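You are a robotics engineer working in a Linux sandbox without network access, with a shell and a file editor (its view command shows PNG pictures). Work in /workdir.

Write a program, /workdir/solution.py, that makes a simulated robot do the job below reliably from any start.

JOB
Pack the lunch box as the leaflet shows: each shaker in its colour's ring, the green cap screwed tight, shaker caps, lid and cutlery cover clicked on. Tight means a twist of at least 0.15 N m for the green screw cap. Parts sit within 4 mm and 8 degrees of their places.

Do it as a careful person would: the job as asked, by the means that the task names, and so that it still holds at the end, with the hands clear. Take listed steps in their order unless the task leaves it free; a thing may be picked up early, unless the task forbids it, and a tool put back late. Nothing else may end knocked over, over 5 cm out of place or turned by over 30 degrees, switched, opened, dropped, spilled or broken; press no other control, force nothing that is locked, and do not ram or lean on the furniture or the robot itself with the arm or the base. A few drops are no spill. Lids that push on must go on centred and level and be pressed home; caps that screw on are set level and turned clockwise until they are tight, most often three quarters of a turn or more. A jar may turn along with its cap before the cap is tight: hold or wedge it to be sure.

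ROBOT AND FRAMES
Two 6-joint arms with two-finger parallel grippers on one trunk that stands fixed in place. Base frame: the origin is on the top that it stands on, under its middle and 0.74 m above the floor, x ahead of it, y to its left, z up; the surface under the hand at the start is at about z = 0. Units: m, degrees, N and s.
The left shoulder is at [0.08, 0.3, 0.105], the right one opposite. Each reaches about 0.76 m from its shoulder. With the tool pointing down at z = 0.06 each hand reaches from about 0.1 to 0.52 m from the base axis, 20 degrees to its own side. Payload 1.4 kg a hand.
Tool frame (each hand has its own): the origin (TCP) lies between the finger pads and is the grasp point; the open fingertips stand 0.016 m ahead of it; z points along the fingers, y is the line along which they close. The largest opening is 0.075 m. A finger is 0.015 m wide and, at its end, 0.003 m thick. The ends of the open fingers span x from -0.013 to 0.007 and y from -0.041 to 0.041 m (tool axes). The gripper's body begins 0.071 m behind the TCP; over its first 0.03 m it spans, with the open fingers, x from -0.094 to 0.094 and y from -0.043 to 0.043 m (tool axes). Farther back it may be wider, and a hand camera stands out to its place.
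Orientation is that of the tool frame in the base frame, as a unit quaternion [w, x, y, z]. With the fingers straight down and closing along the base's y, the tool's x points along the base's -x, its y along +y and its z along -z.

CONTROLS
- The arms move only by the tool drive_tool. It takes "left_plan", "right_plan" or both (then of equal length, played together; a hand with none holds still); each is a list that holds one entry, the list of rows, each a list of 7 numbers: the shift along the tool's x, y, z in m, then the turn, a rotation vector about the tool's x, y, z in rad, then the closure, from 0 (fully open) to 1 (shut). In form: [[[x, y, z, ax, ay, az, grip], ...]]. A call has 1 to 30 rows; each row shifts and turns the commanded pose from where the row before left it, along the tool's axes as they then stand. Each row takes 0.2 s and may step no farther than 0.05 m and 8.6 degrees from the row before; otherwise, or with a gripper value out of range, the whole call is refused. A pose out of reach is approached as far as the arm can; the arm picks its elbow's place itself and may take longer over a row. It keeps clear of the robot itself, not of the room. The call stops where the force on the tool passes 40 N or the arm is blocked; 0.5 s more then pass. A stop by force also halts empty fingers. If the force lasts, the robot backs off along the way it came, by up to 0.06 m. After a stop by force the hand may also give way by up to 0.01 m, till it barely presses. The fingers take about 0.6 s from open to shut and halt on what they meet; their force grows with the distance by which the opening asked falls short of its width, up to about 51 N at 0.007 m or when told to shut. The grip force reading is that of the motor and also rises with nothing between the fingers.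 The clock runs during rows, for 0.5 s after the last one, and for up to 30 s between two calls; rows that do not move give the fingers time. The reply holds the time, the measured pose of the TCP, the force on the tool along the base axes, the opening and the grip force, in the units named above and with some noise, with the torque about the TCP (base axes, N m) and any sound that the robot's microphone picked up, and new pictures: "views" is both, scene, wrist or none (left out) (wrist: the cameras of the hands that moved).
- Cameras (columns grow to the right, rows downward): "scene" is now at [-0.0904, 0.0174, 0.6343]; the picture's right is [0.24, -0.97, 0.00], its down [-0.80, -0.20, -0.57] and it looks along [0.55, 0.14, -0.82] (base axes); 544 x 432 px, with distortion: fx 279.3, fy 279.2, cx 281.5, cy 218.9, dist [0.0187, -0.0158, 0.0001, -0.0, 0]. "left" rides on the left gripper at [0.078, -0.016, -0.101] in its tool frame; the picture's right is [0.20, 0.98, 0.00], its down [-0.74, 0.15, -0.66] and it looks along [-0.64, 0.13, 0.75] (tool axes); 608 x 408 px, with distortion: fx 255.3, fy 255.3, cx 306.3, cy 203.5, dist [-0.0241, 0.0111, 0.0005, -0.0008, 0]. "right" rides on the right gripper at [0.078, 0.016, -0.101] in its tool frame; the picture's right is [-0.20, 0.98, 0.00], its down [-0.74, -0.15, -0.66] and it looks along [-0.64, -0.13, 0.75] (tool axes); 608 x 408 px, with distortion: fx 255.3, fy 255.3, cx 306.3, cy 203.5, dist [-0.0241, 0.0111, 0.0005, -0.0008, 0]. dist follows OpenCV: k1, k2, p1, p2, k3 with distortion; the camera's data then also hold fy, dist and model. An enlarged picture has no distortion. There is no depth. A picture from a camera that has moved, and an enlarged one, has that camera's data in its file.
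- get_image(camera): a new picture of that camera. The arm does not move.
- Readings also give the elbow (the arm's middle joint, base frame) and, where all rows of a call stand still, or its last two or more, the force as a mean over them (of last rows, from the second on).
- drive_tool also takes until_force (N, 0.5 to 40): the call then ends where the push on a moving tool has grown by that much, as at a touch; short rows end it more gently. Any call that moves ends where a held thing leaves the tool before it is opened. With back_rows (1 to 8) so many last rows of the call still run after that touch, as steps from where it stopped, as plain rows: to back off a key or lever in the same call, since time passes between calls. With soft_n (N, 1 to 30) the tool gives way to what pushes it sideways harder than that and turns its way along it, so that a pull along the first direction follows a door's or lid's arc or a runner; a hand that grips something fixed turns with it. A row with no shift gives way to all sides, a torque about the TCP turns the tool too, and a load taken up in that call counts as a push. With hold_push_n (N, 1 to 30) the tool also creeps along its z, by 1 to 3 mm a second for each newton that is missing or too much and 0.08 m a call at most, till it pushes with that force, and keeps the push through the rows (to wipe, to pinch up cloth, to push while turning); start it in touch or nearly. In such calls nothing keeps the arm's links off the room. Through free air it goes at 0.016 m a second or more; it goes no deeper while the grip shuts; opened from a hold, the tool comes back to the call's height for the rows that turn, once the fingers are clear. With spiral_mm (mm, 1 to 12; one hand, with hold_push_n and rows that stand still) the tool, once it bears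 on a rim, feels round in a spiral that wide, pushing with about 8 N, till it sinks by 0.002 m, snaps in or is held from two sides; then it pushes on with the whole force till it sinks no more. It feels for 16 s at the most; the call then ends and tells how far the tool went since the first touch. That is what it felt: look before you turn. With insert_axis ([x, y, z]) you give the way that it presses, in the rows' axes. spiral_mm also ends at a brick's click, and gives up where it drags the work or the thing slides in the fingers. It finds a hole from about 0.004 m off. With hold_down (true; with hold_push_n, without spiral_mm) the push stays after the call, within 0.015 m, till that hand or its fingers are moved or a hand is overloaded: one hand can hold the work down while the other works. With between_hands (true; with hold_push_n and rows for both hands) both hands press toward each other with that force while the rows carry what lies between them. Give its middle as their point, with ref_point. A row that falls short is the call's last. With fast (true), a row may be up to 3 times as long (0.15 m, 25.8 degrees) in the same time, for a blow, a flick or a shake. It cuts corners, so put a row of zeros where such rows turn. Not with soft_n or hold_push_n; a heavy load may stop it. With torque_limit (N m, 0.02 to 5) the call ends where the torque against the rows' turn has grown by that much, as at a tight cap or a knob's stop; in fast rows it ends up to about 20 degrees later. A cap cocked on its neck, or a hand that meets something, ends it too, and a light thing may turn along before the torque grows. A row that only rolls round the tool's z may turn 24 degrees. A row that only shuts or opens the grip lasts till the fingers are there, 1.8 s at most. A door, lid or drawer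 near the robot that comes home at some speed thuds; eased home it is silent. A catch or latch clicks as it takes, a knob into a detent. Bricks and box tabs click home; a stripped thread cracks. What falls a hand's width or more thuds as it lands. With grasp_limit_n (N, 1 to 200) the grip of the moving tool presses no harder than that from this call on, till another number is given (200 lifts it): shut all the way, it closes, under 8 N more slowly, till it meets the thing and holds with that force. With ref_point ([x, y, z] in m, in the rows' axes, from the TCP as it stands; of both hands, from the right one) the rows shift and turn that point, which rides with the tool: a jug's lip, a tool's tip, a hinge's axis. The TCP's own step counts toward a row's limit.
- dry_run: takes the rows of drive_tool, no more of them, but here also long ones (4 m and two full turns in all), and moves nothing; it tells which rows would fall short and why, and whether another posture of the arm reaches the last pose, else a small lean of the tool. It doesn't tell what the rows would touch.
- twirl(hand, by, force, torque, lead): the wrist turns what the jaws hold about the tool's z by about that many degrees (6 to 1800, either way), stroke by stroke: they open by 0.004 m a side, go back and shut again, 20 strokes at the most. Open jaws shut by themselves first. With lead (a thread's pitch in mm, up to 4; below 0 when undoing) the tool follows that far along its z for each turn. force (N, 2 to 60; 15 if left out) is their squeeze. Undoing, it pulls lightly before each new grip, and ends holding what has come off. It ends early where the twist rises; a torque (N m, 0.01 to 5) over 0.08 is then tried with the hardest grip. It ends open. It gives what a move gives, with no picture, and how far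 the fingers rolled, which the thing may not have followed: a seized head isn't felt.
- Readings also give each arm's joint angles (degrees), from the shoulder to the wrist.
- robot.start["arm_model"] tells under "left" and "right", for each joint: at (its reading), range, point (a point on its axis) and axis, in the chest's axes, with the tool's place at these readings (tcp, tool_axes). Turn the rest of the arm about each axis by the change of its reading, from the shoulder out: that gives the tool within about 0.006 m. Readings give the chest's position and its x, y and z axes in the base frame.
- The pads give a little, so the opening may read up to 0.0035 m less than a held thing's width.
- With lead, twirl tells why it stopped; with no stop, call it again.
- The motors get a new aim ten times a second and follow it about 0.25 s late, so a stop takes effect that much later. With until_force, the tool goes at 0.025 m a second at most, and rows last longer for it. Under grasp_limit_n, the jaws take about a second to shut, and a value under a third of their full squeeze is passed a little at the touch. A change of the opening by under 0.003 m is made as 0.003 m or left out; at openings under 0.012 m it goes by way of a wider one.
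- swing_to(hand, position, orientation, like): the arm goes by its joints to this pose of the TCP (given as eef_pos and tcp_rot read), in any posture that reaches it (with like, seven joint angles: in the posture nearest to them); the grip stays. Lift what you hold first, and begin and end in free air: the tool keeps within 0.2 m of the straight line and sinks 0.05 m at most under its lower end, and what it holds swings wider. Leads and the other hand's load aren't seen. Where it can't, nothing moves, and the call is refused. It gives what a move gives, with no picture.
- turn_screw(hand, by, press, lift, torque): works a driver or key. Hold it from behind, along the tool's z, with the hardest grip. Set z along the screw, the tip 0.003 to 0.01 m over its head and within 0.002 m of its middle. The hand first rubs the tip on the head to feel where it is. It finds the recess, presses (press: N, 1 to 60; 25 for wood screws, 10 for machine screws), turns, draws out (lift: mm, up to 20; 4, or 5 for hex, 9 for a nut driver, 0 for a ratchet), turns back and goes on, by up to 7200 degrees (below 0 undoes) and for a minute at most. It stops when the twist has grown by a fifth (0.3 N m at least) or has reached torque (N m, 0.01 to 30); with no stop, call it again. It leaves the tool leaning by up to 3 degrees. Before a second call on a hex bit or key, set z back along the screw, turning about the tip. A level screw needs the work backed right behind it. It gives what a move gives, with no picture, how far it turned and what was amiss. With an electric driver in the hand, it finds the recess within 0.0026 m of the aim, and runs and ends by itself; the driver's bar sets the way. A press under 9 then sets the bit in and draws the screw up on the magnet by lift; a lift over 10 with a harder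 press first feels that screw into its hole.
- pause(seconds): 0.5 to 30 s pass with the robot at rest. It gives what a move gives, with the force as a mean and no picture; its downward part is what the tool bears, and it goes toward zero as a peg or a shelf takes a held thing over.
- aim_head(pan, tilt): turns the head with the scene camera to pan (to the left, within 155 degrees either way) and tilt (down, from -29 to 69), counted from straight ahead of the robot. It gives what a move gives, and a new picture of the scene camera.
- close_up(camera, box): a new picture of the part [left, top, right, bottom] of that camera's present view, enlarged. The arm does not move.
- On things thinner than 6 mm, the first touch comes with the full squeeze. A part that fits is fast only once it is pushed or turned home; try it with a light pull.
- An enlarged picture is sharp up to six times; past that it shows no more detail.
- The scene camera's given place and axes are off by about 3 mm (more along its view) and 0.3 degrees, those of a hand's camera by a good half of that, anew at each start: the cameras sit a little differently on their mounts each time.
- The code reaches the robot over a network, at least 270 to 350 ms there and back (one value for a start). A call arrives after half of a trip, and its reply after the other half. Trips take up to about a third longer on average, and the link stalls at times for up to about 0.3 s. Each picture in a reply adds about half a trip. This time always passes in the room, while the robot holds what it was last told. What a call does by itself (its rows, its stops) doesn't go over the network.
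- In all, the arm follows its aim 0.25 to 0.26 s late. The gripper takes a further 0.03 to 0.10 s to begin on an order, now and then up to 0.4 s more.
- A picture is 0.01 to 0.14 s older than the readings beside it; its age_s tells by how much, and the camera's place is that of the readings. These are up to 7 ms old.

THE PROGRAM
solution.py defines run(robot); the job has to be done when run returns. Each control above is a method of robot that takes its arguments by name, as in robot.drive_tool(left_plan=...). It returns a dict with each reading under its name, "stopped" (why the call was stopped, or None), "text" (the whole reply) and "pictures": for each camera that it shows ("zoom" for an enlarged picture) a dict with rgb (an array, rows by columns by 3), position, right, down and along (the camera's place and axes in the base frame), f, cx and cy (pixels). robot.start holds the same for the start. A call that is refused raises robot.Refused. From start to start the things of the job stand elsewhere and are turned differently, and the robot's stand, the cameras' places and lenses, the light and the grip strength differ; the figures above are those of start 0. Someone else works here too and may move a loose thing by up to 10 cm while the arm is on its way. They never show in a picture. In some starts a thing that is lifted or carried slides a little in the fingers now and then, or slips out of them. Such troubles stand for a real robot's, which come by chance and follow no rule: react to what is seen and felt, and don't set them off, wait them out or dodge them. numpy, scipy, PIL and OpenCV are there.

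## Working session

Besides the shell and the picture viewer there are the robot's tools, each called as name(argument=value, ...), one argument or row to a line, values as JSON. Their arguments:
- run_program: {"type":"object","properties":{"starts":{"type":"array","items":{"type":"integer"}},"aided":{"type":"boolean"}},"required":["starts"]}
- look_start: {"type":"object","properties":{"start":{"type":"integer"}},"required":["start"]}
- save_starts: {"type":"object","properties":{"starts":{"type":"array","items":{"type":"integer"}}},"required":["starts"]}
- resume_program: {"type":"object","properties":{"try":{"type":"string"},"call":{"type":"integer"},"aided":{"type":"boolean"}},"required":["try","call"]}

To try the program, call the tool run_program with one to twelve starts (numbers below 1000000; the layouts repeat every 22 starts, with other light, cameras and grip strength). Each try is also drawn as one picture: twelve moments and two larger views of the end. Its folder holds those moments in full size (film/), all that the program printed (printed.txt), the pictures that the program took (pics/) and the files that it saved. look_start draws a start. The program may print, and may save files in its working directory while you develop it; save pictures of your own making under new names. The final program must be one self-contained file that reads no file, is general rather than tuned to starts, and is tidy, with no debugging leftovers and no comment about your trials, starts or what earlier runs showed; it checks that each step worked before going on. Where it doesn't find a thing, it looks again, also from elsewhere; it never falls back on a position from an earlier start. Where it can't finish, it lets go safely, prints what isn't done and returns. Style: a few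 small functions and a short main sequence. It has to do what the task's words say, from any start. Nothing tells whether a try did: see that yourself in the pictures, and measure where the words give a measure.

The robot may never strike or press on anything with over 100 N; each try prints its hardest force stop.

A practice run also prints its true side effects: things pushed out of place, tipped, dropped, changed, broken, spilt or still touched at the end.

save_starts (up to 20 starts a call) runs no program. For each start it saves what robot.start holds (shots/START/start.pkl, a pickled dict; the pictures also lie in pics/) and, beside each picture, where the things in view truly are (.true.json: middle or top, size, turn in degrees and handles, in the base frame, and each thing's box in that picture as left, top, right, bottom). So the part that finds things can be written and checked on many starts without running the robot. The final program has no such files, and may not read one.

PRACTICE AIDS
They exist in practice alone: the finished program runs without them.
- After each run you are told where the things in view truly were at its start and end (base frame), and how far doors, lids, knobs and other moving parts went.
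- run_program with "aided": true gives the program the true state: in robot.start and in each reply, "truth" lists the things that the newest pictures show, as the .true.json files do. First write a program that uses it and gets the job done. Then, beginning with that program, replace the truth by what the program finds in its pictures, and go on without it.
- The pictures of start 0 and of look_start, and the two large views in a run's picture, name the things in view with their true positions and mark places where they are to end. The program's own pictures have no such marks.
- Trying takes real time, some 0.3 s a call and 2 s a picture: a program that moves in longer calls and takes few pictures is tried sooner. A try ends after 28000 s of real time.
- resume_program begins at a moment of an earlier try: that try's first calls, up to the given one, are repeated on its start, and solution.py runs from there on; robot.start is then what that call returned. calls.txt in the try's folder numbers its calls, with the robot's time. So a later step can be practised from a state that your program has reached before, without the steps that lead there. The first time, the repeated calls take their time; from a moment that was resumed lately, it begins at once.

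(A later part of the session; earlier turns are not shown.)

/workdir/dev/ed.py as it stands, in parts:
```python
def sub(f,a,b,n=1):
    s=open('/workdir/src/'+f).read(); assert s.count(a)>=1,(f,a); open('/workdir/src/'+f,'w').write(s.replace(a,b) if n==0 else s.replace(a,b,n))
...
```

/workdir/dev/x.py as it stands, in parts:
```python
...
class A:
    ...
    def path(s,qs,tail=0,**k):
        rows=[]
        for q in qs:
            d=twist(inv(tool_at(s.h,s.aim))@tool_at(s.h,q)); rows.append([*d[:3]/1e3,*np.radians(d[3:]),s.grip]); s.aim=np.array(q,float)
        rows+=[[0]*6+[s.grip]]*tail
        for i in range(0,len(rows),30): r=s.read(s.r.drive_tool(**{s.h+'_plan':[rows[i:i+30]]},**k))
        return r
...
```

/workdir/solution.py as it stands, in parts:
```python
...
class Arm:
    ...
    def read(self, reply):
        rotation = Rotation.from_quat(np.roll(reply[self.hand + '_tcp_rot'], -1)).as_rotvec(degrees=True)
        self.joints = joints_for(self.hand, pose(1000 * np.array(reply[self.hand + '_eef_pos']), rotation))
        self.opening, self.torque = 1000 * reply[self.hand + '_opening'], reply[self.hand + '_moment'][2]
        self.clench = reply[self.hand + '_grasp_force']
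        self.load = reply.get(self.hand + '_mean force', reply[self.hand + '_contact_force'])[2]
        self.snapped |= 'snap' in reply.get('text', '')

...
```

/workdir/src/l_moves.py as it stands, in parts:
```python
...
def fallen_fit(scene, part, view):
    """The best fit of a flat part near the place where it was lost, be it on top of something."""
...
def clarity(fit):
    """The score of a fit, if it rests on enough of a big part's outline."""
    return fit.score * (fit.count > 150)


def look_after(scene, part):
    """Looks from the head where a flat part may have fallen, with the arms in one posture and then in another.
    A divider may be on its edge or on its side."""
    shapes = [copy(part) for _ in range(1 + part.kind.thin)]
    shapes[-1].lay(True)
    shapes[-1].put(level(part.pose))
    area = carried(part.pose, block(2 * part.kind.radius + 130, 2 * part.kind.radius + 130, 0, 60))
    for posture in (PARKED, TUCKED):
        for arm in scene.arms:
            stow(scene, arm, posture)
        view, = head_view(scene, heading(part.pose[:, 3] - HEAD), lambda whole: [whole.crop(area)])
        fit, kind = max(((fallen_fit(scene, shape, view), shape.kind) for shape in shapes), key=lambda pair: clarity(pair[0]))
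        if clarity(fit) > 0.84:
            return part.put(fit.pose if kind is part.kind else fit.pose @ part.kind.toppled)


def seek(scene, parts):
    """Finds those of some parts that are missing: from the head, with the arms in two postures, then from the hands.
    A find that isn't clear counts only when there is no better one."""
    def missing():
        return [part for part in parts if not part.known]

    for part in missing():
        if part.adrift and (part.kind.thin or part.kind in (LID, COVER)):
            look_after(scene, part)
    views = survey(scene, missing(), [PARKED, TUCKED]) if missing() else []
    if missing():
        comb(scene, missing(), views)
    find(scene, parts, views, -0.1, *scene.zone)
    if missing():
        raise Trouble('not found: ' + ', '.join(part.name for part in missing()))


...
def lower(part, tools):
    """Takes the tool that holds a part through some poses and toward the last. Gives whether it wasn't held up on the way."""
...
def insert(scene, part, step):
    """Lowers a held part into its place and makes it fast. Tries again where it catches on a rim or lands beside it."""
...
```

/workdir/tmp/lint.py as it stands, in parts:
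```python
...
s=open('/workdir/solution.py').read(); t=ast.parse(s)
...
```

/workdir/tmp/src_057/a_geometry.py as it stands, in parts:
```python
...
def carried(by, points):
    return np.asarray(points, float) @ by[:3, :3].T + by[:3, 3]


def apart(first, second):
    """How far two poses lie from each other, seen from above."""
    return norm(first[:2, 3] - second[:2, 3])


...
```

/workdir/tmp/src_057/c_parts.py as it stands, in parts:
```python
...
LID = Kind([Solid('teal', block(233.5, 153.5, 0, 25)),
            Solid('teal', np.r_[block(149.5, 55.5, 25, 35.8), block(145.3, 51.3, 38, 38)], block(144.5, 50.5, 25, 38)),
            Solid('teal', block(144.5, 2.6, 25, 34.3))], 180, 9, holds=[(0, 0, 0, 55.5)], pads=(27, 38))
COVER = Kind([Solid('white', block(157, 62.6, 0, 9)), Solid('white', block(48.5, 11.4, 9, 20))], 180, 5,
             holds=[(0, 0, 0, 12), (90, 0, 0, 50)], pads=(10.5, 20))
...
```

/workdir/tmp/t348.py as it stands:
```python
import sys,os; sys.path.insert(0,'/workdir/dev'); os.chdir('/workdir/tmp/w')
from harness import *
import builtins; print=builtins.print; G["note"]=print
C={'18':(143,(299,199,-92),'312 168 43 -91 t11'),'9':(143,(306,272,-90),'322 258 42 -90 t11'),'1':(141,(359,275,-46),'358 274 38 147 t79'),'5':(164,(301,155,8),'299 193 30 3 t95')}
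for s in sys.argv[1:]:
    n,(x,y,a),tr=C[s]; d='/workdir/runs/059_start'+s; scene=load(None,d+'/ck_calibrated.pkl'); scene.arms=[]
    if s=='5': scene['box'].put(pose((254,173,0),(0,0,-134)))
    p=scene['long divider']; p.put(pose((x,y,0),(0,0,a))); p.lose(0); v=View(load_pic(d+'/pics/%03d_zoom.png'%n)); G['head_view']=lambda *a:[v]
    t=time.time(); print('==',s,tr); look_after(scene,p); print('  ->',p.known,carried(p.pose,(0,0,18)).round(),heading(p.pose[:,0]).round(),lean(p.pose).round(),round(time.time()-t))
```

```bash
cd /workdir; cat src/h_scene.py | sed -n 1,186p; cat dev/inject2.py; grep -n "fallen" runs/060_start*/printed.txt | head -60
```

```text
# ---------------------------------------------------------------- the scene

SURE = 0.15  # A find is beyond doubt with so much more than its kind's merit.


class Part:
    """A thing in the room. It rides on its carrier, a part or an arm, if it has one.

    `doubt` is how far off its place may be. One that is `adrift` has been lost and may lie on anything; `ghosts` are
    the places where it was looked for in vain. `shade` is its brightness, between black and white till it is seen from near.
    `snags` counts how often its near end and its far end have caught on the way in."""

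    def __init__(self, name, kind):
        self.name, self.kind, self.carrier, self.offset = name, kind, None, shift(z=kind.foot)
        self.found, self.adrift, self.doubt, self.shade, self.ghosts, self.pulls = False, False, 7.0, -0.6, [], []
        self.period, self.hold, self.origin, self.lookout, self.failures, self.snags = kind.period, None, None, None, [], [0, 0]

    @property
    def root(self):
        return self.carrier.root if isinstance(self.carrier, Part) else self

    @property
    def known(self):
        return self.root.found

    @property
    def pose(self):
        return self.offset if self.carrier is None else self.carrier.pose @ self.offset

    @property
    def fallen(self):
        return lean(self.pose) > 60

    @property
    def footing(self):
        """The level pose under it."""
        return level(self.pose, self.pose[2, 3] - self.kind.toppled[2, 3] * self.fallen)

    @property
    def steady(self):
        """Its pose to plan a grip for: level unless it clearly leans, with the same place for the fingers."""
        lift = shift(z=np.mean(self.kind.pads))
        return self.pose if lean(self.pose) > 6 else level(self.pose @ lift) @ inv(lift)

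    @property
    def body(self):
        return self.kind.solids, self.pose

    @property
    def hem(self):
        return carried(self.pose, self.kind.hem)

    def put(self, at, carrier=None):
        self.found, self.carrier, self.offset = True, carrier, at if carrier is None else inv(carrier.pose) @ at

    def lay(self, flat):
        """Counts a divider as a thing that lies flat, or as one that stands."""
        upright = THINGS[self.name]
        if upright.thin and flat == self.kind.thin:
            frame = turn(z=180 * (self.pose[2, 1] < 0)) @ inv(upright.toppled) if flat else upright.toppled
            self.kind, self.offset = upright.on_side if flat else upright, self.offset @ frame

    def lose(self, z=None):
        self.lay(False)
        self.put(level(self.footing, max(self.footing[2, 3], 0) if z is None else z))
        self.found, self.adrift, self.doubt = False, True, 7.0

    def like(self, at):
        """Of the poses that look the same as this one, the one nearest to the part's present heading."""
        off = heading(at[:, 0]) - heading(self.pose[:, 0])
        return at @ turn(z=(wrapped(off, self.period) if self.period else 0) - off)


class Scene:
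    """The robot and what it knows of the things round it."""

    def __init__(self, robot):
        self.robot = robot
        self.arms = [Arm(robot, hand) for hand in SIDE]
        self.parts = {name: Part(name, kind) for name, kind in THINGS.items()}
        self.done, self.borders = set(), None

    def __getitem__(self, name):
        return self.parts[name]

    @property
    def zone(self):
        """The middle and the radius of where the things of the job may lie, which is before their leaflet."""
        leaflet = self['leaflet']
        return (carried(leaflet.pose, (-200, 0, 0))[:2], 660) if leaflet.known else ((250, 0), 1000)

    def bodies(self, *but):
        return [part.body for part in self.parts.values() if part.known and part not in but]

    def loose(self):
        """The things of the job that lie by themselves."""
        return [part for part in self.parts.values() if part.kind.holds and part.carrier is None]

    def stake_out(self):
        """Takes the stretch of table that the things of the job lie on as the one to work in."""
        self.borders = ConvexHull(np.concatenate([part.hem[:, :2] for part in self.loose() if part.known])).equations

    def beyond(self, points):
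        return (points[..., :2] @ self.borders[:, :2].T + self.borders[:, 2]).max(-1)


def ground(scene, part, at):
    """The height of what a part would lie on at this place."""
    flat = [other.body for other in scene.parts.values() if other.known and other.kind in (TRAY, DISH, BOX, LID, COVER)]
    return max(100 - cast(flat, np.r_[at[:2, 3], 100], np.array([[0, 0, -1.0]]))[0][0], 0) if part.kind.small else at[2, 3]


def pick_out(scene, part, views, surer=0.0, around=(250, 0), radius=1000):
    """Where some pictures show a part lying, apart from other things that are known; None if they don't."""
    kind, best, found = part.kind, part.kind.merit + surer, None
    taken = [other.body for other in scene.parts.values() if other is not part and other.known
             and (other.kind.solids[0].colour == kind.solids[0].colour or other.kind in (LEAFLET, BOARD) or other.kind.small)]
    for shape in (kind, kind.on_side) if part.adrift and (kind.thin or kind in (POT, SALT, PEPPER, FRITTATA)) else (kind,):
        for merit, at, view in search(views, shape, part.footing[2, 3], np.array(around), radius, taken):
            sight = view.eye - at[:3, 3]
            at = shift(*sight * (ground(scene, part, at) - at[2, 3]) / sight[2]) @ at
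            at = part.like(at) if shape is kind else at @ kind.toppled
            merit -= 0.17 * any(apart(at, ghost) < 20 for ghost in part.ghosts)
            if merit > best:
                best, found = merit, at
    return found


def find(scene, parts, views, *zone):
    """Puts those of some parts that are missing where the pictures show them."""
    for part in parts:
        if not part.known and (at := pick_out(scene, part, views, *zone)) is not None:
            part.put(at)


def orient(scene, views):
    """Takes the empty box to lie end for end, if its white and black rings show clearly better that way."""
    def merit(at):
        fits = (Fit([view], BOX.solids[1:5], at, (3, 3, 0, 0, 0, 0), 4, [(BOX.solids[:1], at)], most=150) for view in views)
        return max(fit.score * min(fit.count / 50, 1) for fit in fits)

    box = scene['box']
    if box.known and not scene.done and merit(box.pose @ turn(z=180)) > max(merit(box.pose) + 0.3, 0.58):
        box.put(box.pose @ turn(z=180))


def head_view(scene, pan, crops):
    """Enlarged pictures from the head at this pan. `crops` gives their boxes for the whole picture."""
    whole = View(scene.robot.aim_head(pan=pan, tilt=58)['pictures']['scene'])
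    views = [View(scene.robot.close_up(camera='scene', box=box)['pictures']['zoom']) for box in crops(whole)]
    for view in views:
        view.screens = [body for arm in scene.arms for body in arm.bodies()]
    return views


def halves(view):
    boxes = (np.tile(view.centre, 2) + view.focal[0] * np.array([-0.35, y - 0.28, 0.35, y + 0.28]) for y in (-0.24, 0.24))
    return [[int(edge) for edge in box] for box in boxes]


def survey(scene, parts, postures):
    """Looks the table over from the head for these parts, with the arms out of the way in some postures.
    Gives the pictures."""
    views, leaflet = [], scene['leaflet']
    for posture in postures:
        for arm in scene.arms:
            stow(scene, arm, posture)
        views += [view for pan in (-70, -42, -14, 70, 42, 14) for view in head_view(scene, pan, halves)]
    arms = [view.screens for view in views]
    for part in parts:
        for view, screens in zip(views, arms):
            view.screens = screens + [leaflet.body] * leaflet.known
        if part.name == 'rack':
            for _, at, _ in search(views, RACKED, 0, np.zeros(2), 1200)[:1]:
                part.put(at)
                scene['long divider'].put(at @ shift(0, 22, 6))
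                scene['short divider'].put(at @ shift(0, -22, 6))
        elif part.name == 'rest':
            if scene['fork'].known:
                part.put(level(scene['fork'].pose, 0) @ shift(y=26.5))
        else:
            if part.adrift:
                find(scene, [part], views, SURE, part.pose[:2, 3], 150)
            find(scene, [part], views, *((SURE, *scene.zone) if part.kind.holds else ()))
    orient(scene, views)
    return views
"""Practice only: opens the fingers once on the way for some parts, to try the recovery code."""
import sys; sys.path.insert(0,'/workdir/dev')
from harness import *
KEEP=('long divider','short divider'); DROP=KEEP; CAP=430; PLACES=np.array([s.offset[:3,3] for s in STEPS if s.base=='box'])
@main
def run(R):
    R.cap=CAP
    scene=R.scene=Scene(R); G['STEPS'][:]=[s for s in STEPS if s.part in KEEP]
    rng=np.random.default_rng(int(abs(R.start['left_eef_pos'][0])*1e4)+int(R.start['right_eef_pos'][2]*1e4)*7); left=set() if any(t['name']=='lunch box' and norm(np.subtract(t['centre'][:2],c))<0.004 for t in R.start['truth'] for c in ((0.31,0.164),(0.305,0.249))) else set(DROP); _aim=G['aim_at']
    def aim(scene,part,step):
        if part.name in left:
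            left.discard(part.name); arm=part.carrier; stow(scene,other_arm(scene,arm))
            tool,above=poise(scene,part,scene[step.base].pose@step.offset,part.hold); j=arm.solve(above)
            way=[arm.goal,*route(scene,arm,j),j]; P=np.concatenate([np.linspace(a,b,int(abs(b-a).max()/3)+2)[1:] for a,b in zip(way,way[1:])])
            share=0.6+0.38*rng.random(); share*=scene['box'].pose[1,3]<280 or part.name[0]=='s'; n=int(share*len(P))
            if n: arm.follow(list(P[:n]))
            arm.closure=max(1-(part.hold.width+20)/75,0); arm.follow(list(P[n:n+3]))
            log('INJECT',part.name,round(share,2),twist(part.pose).round())
            R.aim_head(pan=heading(part.pose[:,3]-HEAD),tilt=58); nm=TRUE.get(part.name,part.name)
            log('  LIES',[(np.round(1000*np.array(t['centre'])),t['yaw'],t['tilt'],t['foot_top_z']) for t in R.fresh.get(nm,[])]); arm.aim=None
            raise Trouble('opened on purpose')
        return _aim(scene,part,step)
    G['aim_at']=aim
    get_ready(scene); save(scene,'calibrated')
    with suppress(Trouble): make_room(scene,PLACES)
    work(scene); finish(scene)
```

```bash
cd /workdir; ls runs/060_start21 | head; for s in 21 15 18 9 16 5 1; do [ -d runs/060_start$s ] && { echo "== $s"; cat runs/060_start$s/*.txt runs/060_start$s/*.log 2>/dev/null | grep -a "fallen\|INJECT\|LIES" | head -24 | cut -c1-170; }; done; sed -n 100,150p src/l_moves.py
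```

```text
calls.txt
ck_calibrated.pkl
ck_long_divider.pkl
film
film.png
fits
kept.pkl
lags.pkl
log.pkl
log.txt
== 21
INJECT long divider 0.0 [474. 368.  81.   1.   0.  94.]
  LIES [(array([475., 369.,  24.]), -86.0, 0, [0.006, 0.042])]
  fallen long divider True 0.96 272 [474.4 366.9   9.4  -1.2  -1.2  93.8]
  fallen long divider False 0.96 288 [503.1 395.7  45.1  35.4  34.4  89.1]
  fallen long divider True 0.96 307 [540.4 398.   16.2 -35.8 -35.8  85. ]
  fallen long divider False 0.98 84 [560.9 378.9  10.  -19.7 -22.7  89.6]
  fallen long divider False 0.97 309 [508.6 395.4  44.8  35.7  34.2  88.3]
  fallen long divider True 0.97 283 [479.8 370.2   3.5  -0.2  -1.9  94.8]
  fallen long divider False 0.98 76 [561.8 364.9   9.2 -20.9 -21.5  88.9]
  fallen long divider False 0.96 309 [507.1 394.3  46.3  36.1  33.9  89.4]
INJECT short divider 0.81 [305. 379.  98.  -2.   1.   3.]
  LIES [(array([275., 436.,  44.]), -141.0, 90, [0.042, 0.045])]
  fallen short divider True 0.32 261 [284.8 344.6  44.3 -27.5 -24.1   3.1]
  fallen short divider True 0.96 259 [303.4 349.8  41.7 -27.8 -25.4  84.1]
  fallen short divider False 0.45 139 [301.2 388.5   5.4   6.2  -4.1   0.7]
  fallen short divider False 0.96 243 [277.3 437.   40.2  -0.4  -0.8  39. ]
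== 15
INJECT long divider 0.0 [490. 242.  65.   1.   1.  87.]
  LIES [(array([523., 241.,  11.]), -89.0, 124, [0.0, 0.023])]
  fallen long divider True 0.91 268 [524.8 240.8   7.6 -10.9 -21.5  94.1]
  fallen long divider False 0.95 302 [500.4 228.4  40.8  11.9  20.8  81.2]
  fallen long divider True 0.91 258 [526.6 241.4   5.6 -11.2 -20.5  93.6]
  fallen long divider False 0.96 155 [548.  242.8   5.1 -16.5 -20.1  90.7]
  fallen long divider True 0.92 283 [528.4 241.4   3.8  -9.8 -22.3  95. ]
  fallen long divider False 0.94 324 [506.7 230.5  34.4  12.9  19.7  83.2]
  fallen long divider True 0.9 281 [525.5 240.8   6.6 -10.6 -21.5  94.3]
  fallen long divider False 0.93 312 [499.3 228.1  41.5  12.5  20.7  82. ]
== 18
INJECT long divider 0.81 [298. 198.  82.   0.   1. -92.]
  LIES [(array([327., 180.,  26.]), -89.0, 90, [0.004, 0.047])]
  fallen long divider True 0.8 307 [296.7 169.4  51.6 -20.5  -4.9 -94.3]
  fallen long divider True 0.87 146 [337.4 187.5 -13.8  25.7  21.  103.2]
  fallen long divider True 0.75 281 [318.9 176.3  18.9  10.3  14.3  96.6]
  fallen long divider False 0.92 284 [333.2 185.4  19.5  -6.8  -8.1 -88.3]
INJECT short divider 0.83 [298. 198.  98.  -0.  -0.  -2.]
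  LIES [(array([273., 152.,  31.]), -63.0, 65, [0.003, 0.058])]
  fallen short divider True 0.4 239 [323.4 169.2  46.9  -8.3 -40.2   5.7]
  fallen short divider True 0.95 225 [296.4 228.4  44.6  -8.5 -44.8  91.1]
  fallen short divider False 0.47 93 [295.5 206.    1.9   4.6  -4.    3.6]
  fallen short divider False 0.95 215 [278.5 157.7  27.6 -29.2 -14.7 117.5]
== 9
INJECT long divider 0.82 [306. 272.  62.   1.  -1. -91.]
  LIES [(array([321., 261.,  41.]), -91.0, 11, [0.004, 0.079])]
  fallen long divider True 0.96 297 [313.8 255.7  38.8 -10.   -9.  -91.8]
  fallen long divider False 0.85 291 [320.1 252.6  47.1 -20.   -1.  -94.1]
  fallen long divider False 0.85 258 [341.6 261.5  17.8  -0.1  14.7  88.7]
INJECT short divider 0.82 [306. 275.  81.   0.   0.  -3.]
  LIES [(array([302., 270.,  41.]), -11.0, 15, [0.006, 0.076])]
  fallen short divider True 0.92 189 [308.  273.3  26.1   1.5 -13.5  -9.6]
  fallen short divider False 0.91 150 [307.8 282.4  20.2 -42.8   1.1  -4.1]
  fallen short divider False 0.59 197 [314.  252.8  15.4   0.7 -13.   94.7]
  fallen short divider False 0.69 138 [314.6 299.4   5.9  12.6  12.8  90. ]
  fallen short divider False 0.87 162 [297.8 289.6  45.6  44.4  42.5  85. ]
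== 16
INJECT long divider 0.0 [377. 506.  82.   0.   1.  90.]
  LIES [(array([418., 503.,   2.]), -93.0, 90, [0.0, 0.003])]
  fallen long divider True 0.77 299 [379.4 473.1  39.5  29.7  30.8  80.2]
  fallen long divider True 0.76 290 [409.4 491.6   3.7   6.7   9.1  84.6]
  fallen long divider False 0.93 271 [419.8 496.5  11.8  -4.2  -1.9  85.6]
INJECT short divider 0.74 [218. 514.  95.  -3.   5.  13.]
  LIES [(array([207., 517.,  42.]), 176.0, 90, [0.038, 0.045])]
  fallen short divider True 0.88 183 [213.8 523.6  15.7 -11.6   3.3  -0.2]
  fallen short divider True 0.9 176 [218.3 529.1   8.2  -0.4  19.1 175. ]
  fallen short divider False 0.96 202 [224.7 534.   22.1   1.2  -7.   -8.9]
    for part in scene.loose():
        if part.known and not part.kind.thin and in_sight(view, part, 300):
            fit = refit(scene, part, view, freedom(part, 2 * part.doubt), 2 + 2 * part.doubt)
            gone = fit.score < 0.35 and fit.count > 25
            if gone and (at := pick_out(scene, part, [view], SURE, part.pose[:2, 3], 120)) is not None:
                note('  moved', part.name, round(fit.score, 2), twist(inv(part.pose) @ at).round(1))
                part.put(at)
                part.doubt = 3


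def check_hold(scene, part):
    """Finds how a part lies in the fingers. Gives whether the picture bears that out."""
    arm, kind = part.carrier, part.kind
    view = arm.look(part.hem if kind.radius < 70 else None)
    tilts = (1, 2, 1) if kind.height > 20 or kind.period else (0, 0, 0)
    loose = (2.5, 0.8, 0, 0, 0, 0) if kind is TOMATO else (2.5, 0.8, 2.5, *tilts)
    fit = refit(scene, part, view, loose, 5, arm.pose)
    if fit.score < 0.7:
        wide = refit(scene, part, view, np.multiply(loose, (3, 1, 3, 1, 4, 1)), 12, arm.pose)
        fit = wide if wide.score > max(fit.score + 0.2, 0.65) else fit
    if not kind.period and not kind.soft and norm(fit.pose[:3, 3] - view.eye) < norm(part.pose[:3, 3] - view.eye) - 1:
        fit = refit(scene, part, view, (2.5, 0.8, 0.3, *tilts), 5, arm.pose @ turn(y=-38))  # Nothing slides toward the camera.
    scene.robot.keep(view, part, fit)
    note('  in hand', part.name, round(fit.score, 2), fit.count, twist(inv(arm.pose) @ fit.pose @ inv(part.offset)).round(1))
    if fit.score > 0.45:
        part.put(fit.pose, arm)
    return fit.score > 0.45 or kind is TOMATO


def slid(part):
    """How far along a held part the fingers are from where its hold has them."""
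    return inv(part.offset)[0, 3] - part.hold.grasp[0, 3]


def sight_along(scene, part):
    """Finds a held divider by its top edge and near end. Gives whether its line is as it was, as it isn't after a slide."""
    arm, before, fits = part.carrier, part.pose, []
    corner = np.array([-part.kind.half, 0, part.kind.height])
    view = arm.look(carried(before, corner + [(x, 0, z) for x in (-12, 45) for z in (0, -36)]))
    for along in (0, 14, -14, 28, 42):
        if not fits or fits[-1].score < 0.8:
            part.put(before @ shift(x=along), arm)
            for loose, span in (((0, 1, 0, 0.3, 0, 0.5), 4), ((6, 0, 0, 0, 0, 0), 12), ((1, 0.5, 0, 0.3, 0, 0.5), 3)):
                fit = refit(scene, part, view, loose, span, before @ shift(*part.hold.grasp[:3, 3]))
                part.put(fit.pose, arm)
            fits.append(fit)
    fit = max(fits, key=lambda each: each.score)
    part.put(fit.pose if fit.score > 0.5 else before, arm)
    along, aside, _ = carried(inv(before) @ fit.pose, corner) - corner
    scene.robot.keep(view, part, fit, before)
    note('  along', part.name, round(fit.score, 2), fit.count, round(along, 2), round(aside, 2), twist(inv(before) @ fit.pose).round(1), [round(each.score, 2) for each in fits])
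```

```bash
cd /workdir; grep -n "hem" src/c_parts.py src/b_solids.py | head; cat > tmp/e61.py <<'E'
import sys; sys.path.insert(0,'/workdir/dev')
from ed import sub
f='/workdir/src/l_moves.py'
sub(f,'''    A divider may be on its edge or on its side."""
    shapes''','''    A divider may be on its edge or on its side; where both fit the picture, it is likelier to be the one that lies lower."""
    def merit(fit, kind):
        return clarity(fit) - max(carried(fit.pose, kind.hem)[:, 2].min(), 0) / 500

    shapes''')
sub(f,'''        fit, kind = max(((fallen_fit(scene, shape, view), shape.kind) for shape in shapes), key=lambda pair: clarity(pair[0]))
        if clarity(fit) > 0.84:
            return''','''        finds = [(fit, shape.kind) for shape in shapes if clarity(fit := fallen_fit(scene, shape, view)) > 0.84]
        if finds:
            fit, kind = max(finds, key=lambda pair: merit(*pair))
            return''')
sub(f,'''        if part.adrift and (part.kind.thin or part.kind in (LID, COVER)):''','''        over_box = apart(part.pose, scene['box'].pose) < 130
        if part.adrift and (part.kind in (LID, COVER) or part.kind.thin and over_box):''')
E
cat dev/ed.py | head -20; python3 tmp/e61.py; sed -n 233,268p src/l_moves.py; grep -n "def apart" -A3 src/a_geometry.py
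```

```text
src/c_parts.py:35:        self.hem = np.concatenate([np.c_[places, spans[:, k]] for _, places, _, spans in self.rims for k in (0, 1)])
src/b_solids.py:105:    """For each set of points: how far all of them keep from the table and from the bodies, beyond their margins.
def sub(f,a,b,n=1):
    s=open('/workdir/src/'+f).read(); assert s.count(a)>=1,(f,a); open('/workdir/src/'+f,'w').write(s.replace(a,b) if n==0 else s.replace(a,b,n))
def between(f,a,b,new):
    s=open('/workdir/src/'+f).read(); i=s.index(a); j=s.index(b,i) if b else len(s); open('/workdir/src/'+f,'w').write(s[:i]+new+s[j:])


def look_after(scene, part):
    """Looks from the head where a flat part may have fallen, with the arms in one posture and then in another.
    A divider may be on its edge or on its side."""
    shapes = [copy(part) for _ in range(1 + part.kind.thin)]
    shapes[-1].lay(True)
    shapes[-1].put(level(part.pose))
    area = carried(part.pose, block(2 * part.kind.radius + 130, 2 * part.kind.radius + 130, 0, 60))
    for posture in (PARKED, TUCKED):
        for arm in scene.arms:
            stow(scene, arm, posture)
        view, = head_view(scene, heading(part.pose[:, 3] - HEAD), lambda whole: [whole.crop(area)])
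        fit, kind = max(((fallen_fit(scene, shape, view), shape.kind) for shape in shapes), key=lambda pair: clarity(pair[0]))
        if clarity(fit) > 0.84:
            return part.put(fit.pose if kind is part.kind else fit.pose @ part.kind.toppled)


def seek(scene, parts):
    """Finds those of some parts that are missing: from the head, with the arms in two postures, then from the hands.
    A find that isn't clear counts only when there is no better one."""
    def missing():
        return [part for part in parts if not part.known]

    for part in missing():
        if part.adrift and (part.kind.thin or part.kind in (LID, COVER)):
            look_after(scene, part)
    views = survey(scene, missing(), [PARKED, TUCKED]) if missing() else []
    if missing():
        comb(scene, missing(), views)
    find(scene, parts, views, -0.1, *scene.zone)
    if missing():
        raise Trouble('not found: ' + ', '.join(part.name for part in missing()))


# ---------------------------------------------------------------- picking up and putting down
46:def apart(first, second):
47-    """How far two poses lie from each other, seen from above."""
48-    return norm(first[:2, 3] - second[:2, 3])
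49-Traceback (most recent call last):
  File "/workdir/tmp/e61.py", line 4, in <module>
    sub(f,'''    A divider may be on its edge or on its side."""
    ~~~^^^^^^^^^^^^^^^^^^^^^^^^^^^^^^^^^^^^^^^^^^^^^^^^^^^^^^^^^
        shapes''','''    A divider may be on its edge or on its side; where both fit the picture, it is likelier to be the one that lies lower."""
        ^^^^^^^^^^^^^^^^^^^^^^^^^^^^^^^^^^^^^^^^^^^^^^^^^^^^^^^^^^^^^^^^^^^^^^^^^^^^^^^^^^^^^^^^^^^^^^^^^^^^^^^^^^^^^^^^^^^^^^^^^^^^^^^^^^^^^^^^^^
    ...<2 lines>...
    
    
        shapes''')
        ^^^^^^^^^^
  File "/workdir/dev/ed.py", line 2, in sub
    s=open('/workdir/src/'+f).read(); assert s.count(a)>=1,(f,a); open('/workdir/src/'+f,'w').write(s.replace(a,b) if n==0 else s.replace(a,b,n))
      ~~~~^^^^^^^^^^^^^^^^^^^
FileNotFoundError: [Errno 2] No such file or directory: '/workdir/src//workdir/src/l_moves.py'
```

```bash
cd /workdir; sed -i "s#f='/workdir/src/l_moves.py'#f='l_moves.py'#" tmp/e61.py; python3 tmp/e61.py; sed -n 233,270p src/l_moves.py; cat dev/build.py | head -40; time timeout 400 python3 tmp/t348.py 18 9 1 5 2>&1 | cut -c1-150 | tail -30
```

```text
def look_after(scene, part):
    """Looks from the head where a flat part may have fallen, with the arms in one posture and then in another.
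    A divider may be on its edge or on its side; where both fit the picture, it is likelier to be the one that lies lower."""
    def merit(fit, kind):
        return clarity(fit) - max(carried(fit.pose, kind.hem)[:, 2].min(), 0) / 500

    shapes = [copy(part) for _ in range(1 + part.kind.thin)]
    shapes[-1].lay(True)
    shapes[-1].put(level(part.pose))
    area = carried(part.pose, block(2 * part.kind.radius + 130, 2 * part.kind.radius + 130, 0, 60))
    for posture in (PARKED, TUCKED):
        for arm in scene.arms:
            stow(scene, arm, posture)
        view, = head_view(scene, heading(part.pose[:, 3] - HEAD), lambda whole: [whole.crop(area)])
        finds = [(fit, shape.kind) for shape in shapes if clarity(fit := fallen_fit(scene, shape, view)) > 0.84]
        if finds:
            fit, kind = max(finds, key=lambda pair: merit(*pair))
            return part.put(fit.pose if kind is part.kind else fit.pose @ part.kind.toppled)


def seek(scene, parts):
    """Finds those of some parts that are missing: from the head, with the arms in two postures, then from the hands.
    A find that isn't clear counts only when there is no better one."""
    def missing():
        return [part for part in parts if not part.known]

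    for part in missing():
        over_box = apart(part.pose, scene['box'].pose) < 130
        if part.adrift and (part.kind in (LID, COVER) or part.kind.thin and over_box):
            look_after(scene, part)
    views = survey(scene, missing(), [PARKED, TUCKED]) if missing() else []
    if missing():
        comb(scene, missing(), views)
    find(scene, parts, views, -0.1, *scene.zone)
    if missing():
        raise Trouble('not found: ' + ', '.join(part.name for part in missing()))
"""Joins src into one self-contained solution.py without the development notes."""
import glob,re,sys
parts=[]
for f in sorted(glob.glob('/workdir/src/*.py')):
    parts.append(''.join(l for l in open(f) if not re.match(r'\s*(note\(|scene\.robot\.(keep|mark)\()',l)).strip('\n'))
s='\n\n\n'.join(parts)+'\n'; compile(s,'solution.py','exec')
assert not re.search(r'note\(|robot\.(last|n\b|keep|mark)|open\(',s)
open(sys.argv[1] if len(sys.argv)>1 else '/workdir/solution.py','w').write(s); print(len(s.splitlines()),'lines')
== 18 312 168 43 -91 t11
  fallen long divider True 0.94 284 [313.7 169.1  27.5  -9.1  -8.9 -90.7]
  fallen long divider False 0.82 240 [317.7 223.6  28.2 -24.2  -2.7 -96.4]
  fallen long divider False 0.81 99 [342.  200.1  -0.1   7.1   6.7  97. ]
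  -> True [314. 173.  45.] -91.0 11.0 24
== 9 322 258 42 -90 t11
  fallen long divider True 0.96 297 [314.  252.5  40.  -10.2  -9.4 -90.6]
  fallen long divider False 0.89 262 [334.  263.4  28.3 -19.8  -5.2 -94.5]
  fallen long divider False 0.83 243 [342.9 274.4  14.8   5.    9.1  96.8]
  -> True [314. 256.  58.] -91.0 12.0 24
== 1 358 274 38 147 t79
  fallen long divider True 0.91 278 [360.2 268.8  20.6 -35.2  -9.1 -41.6]
  fallen long divider False 0.9 326 [359.2 276.8  38.1   6.7 -15.7 -30.8]
  fallen long divider False 0.97 304 [360.3 277.5  36.5 -22.1  -9.2 147. ]
  -> True [360. 277.  38.] 147.0 79.0 24
== 5 299 193 30 3 t95
  fallen long divider True 0.89 330 [297.4 178.9  39.1 -53.5  -3.    5.1]
  fallen long divider True 0.91 317 [289.1 212.4  37.7  81.3  -5.    9.4]
  fallen long divider False 0.98 217 [294.4 202.7   4.5  -0.9   4.1   6.4]
  -> True [295. 203.   6.] 6.0 89.0 24
real	1m36.657s
user	1m36.474s
sys	0m0.088s
```

```bash
cd /workdir; python3 dev/build.py && python3 tmp/lint.py; cp solution.py tmp/solution_061.py; rm -rf tmp/src_061; cp -r src tmp/src_061; python3 -c "
import ast,sys; s=open('solution.py').read(); ast.parse(s); print(max(len(l) for l in s.splitlines()))
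import solution"
```

```text
2407 lines
unused local rest scene
unused local click scene
unused local screw scene
[(2014, 134), (2018, 138)]
138
```

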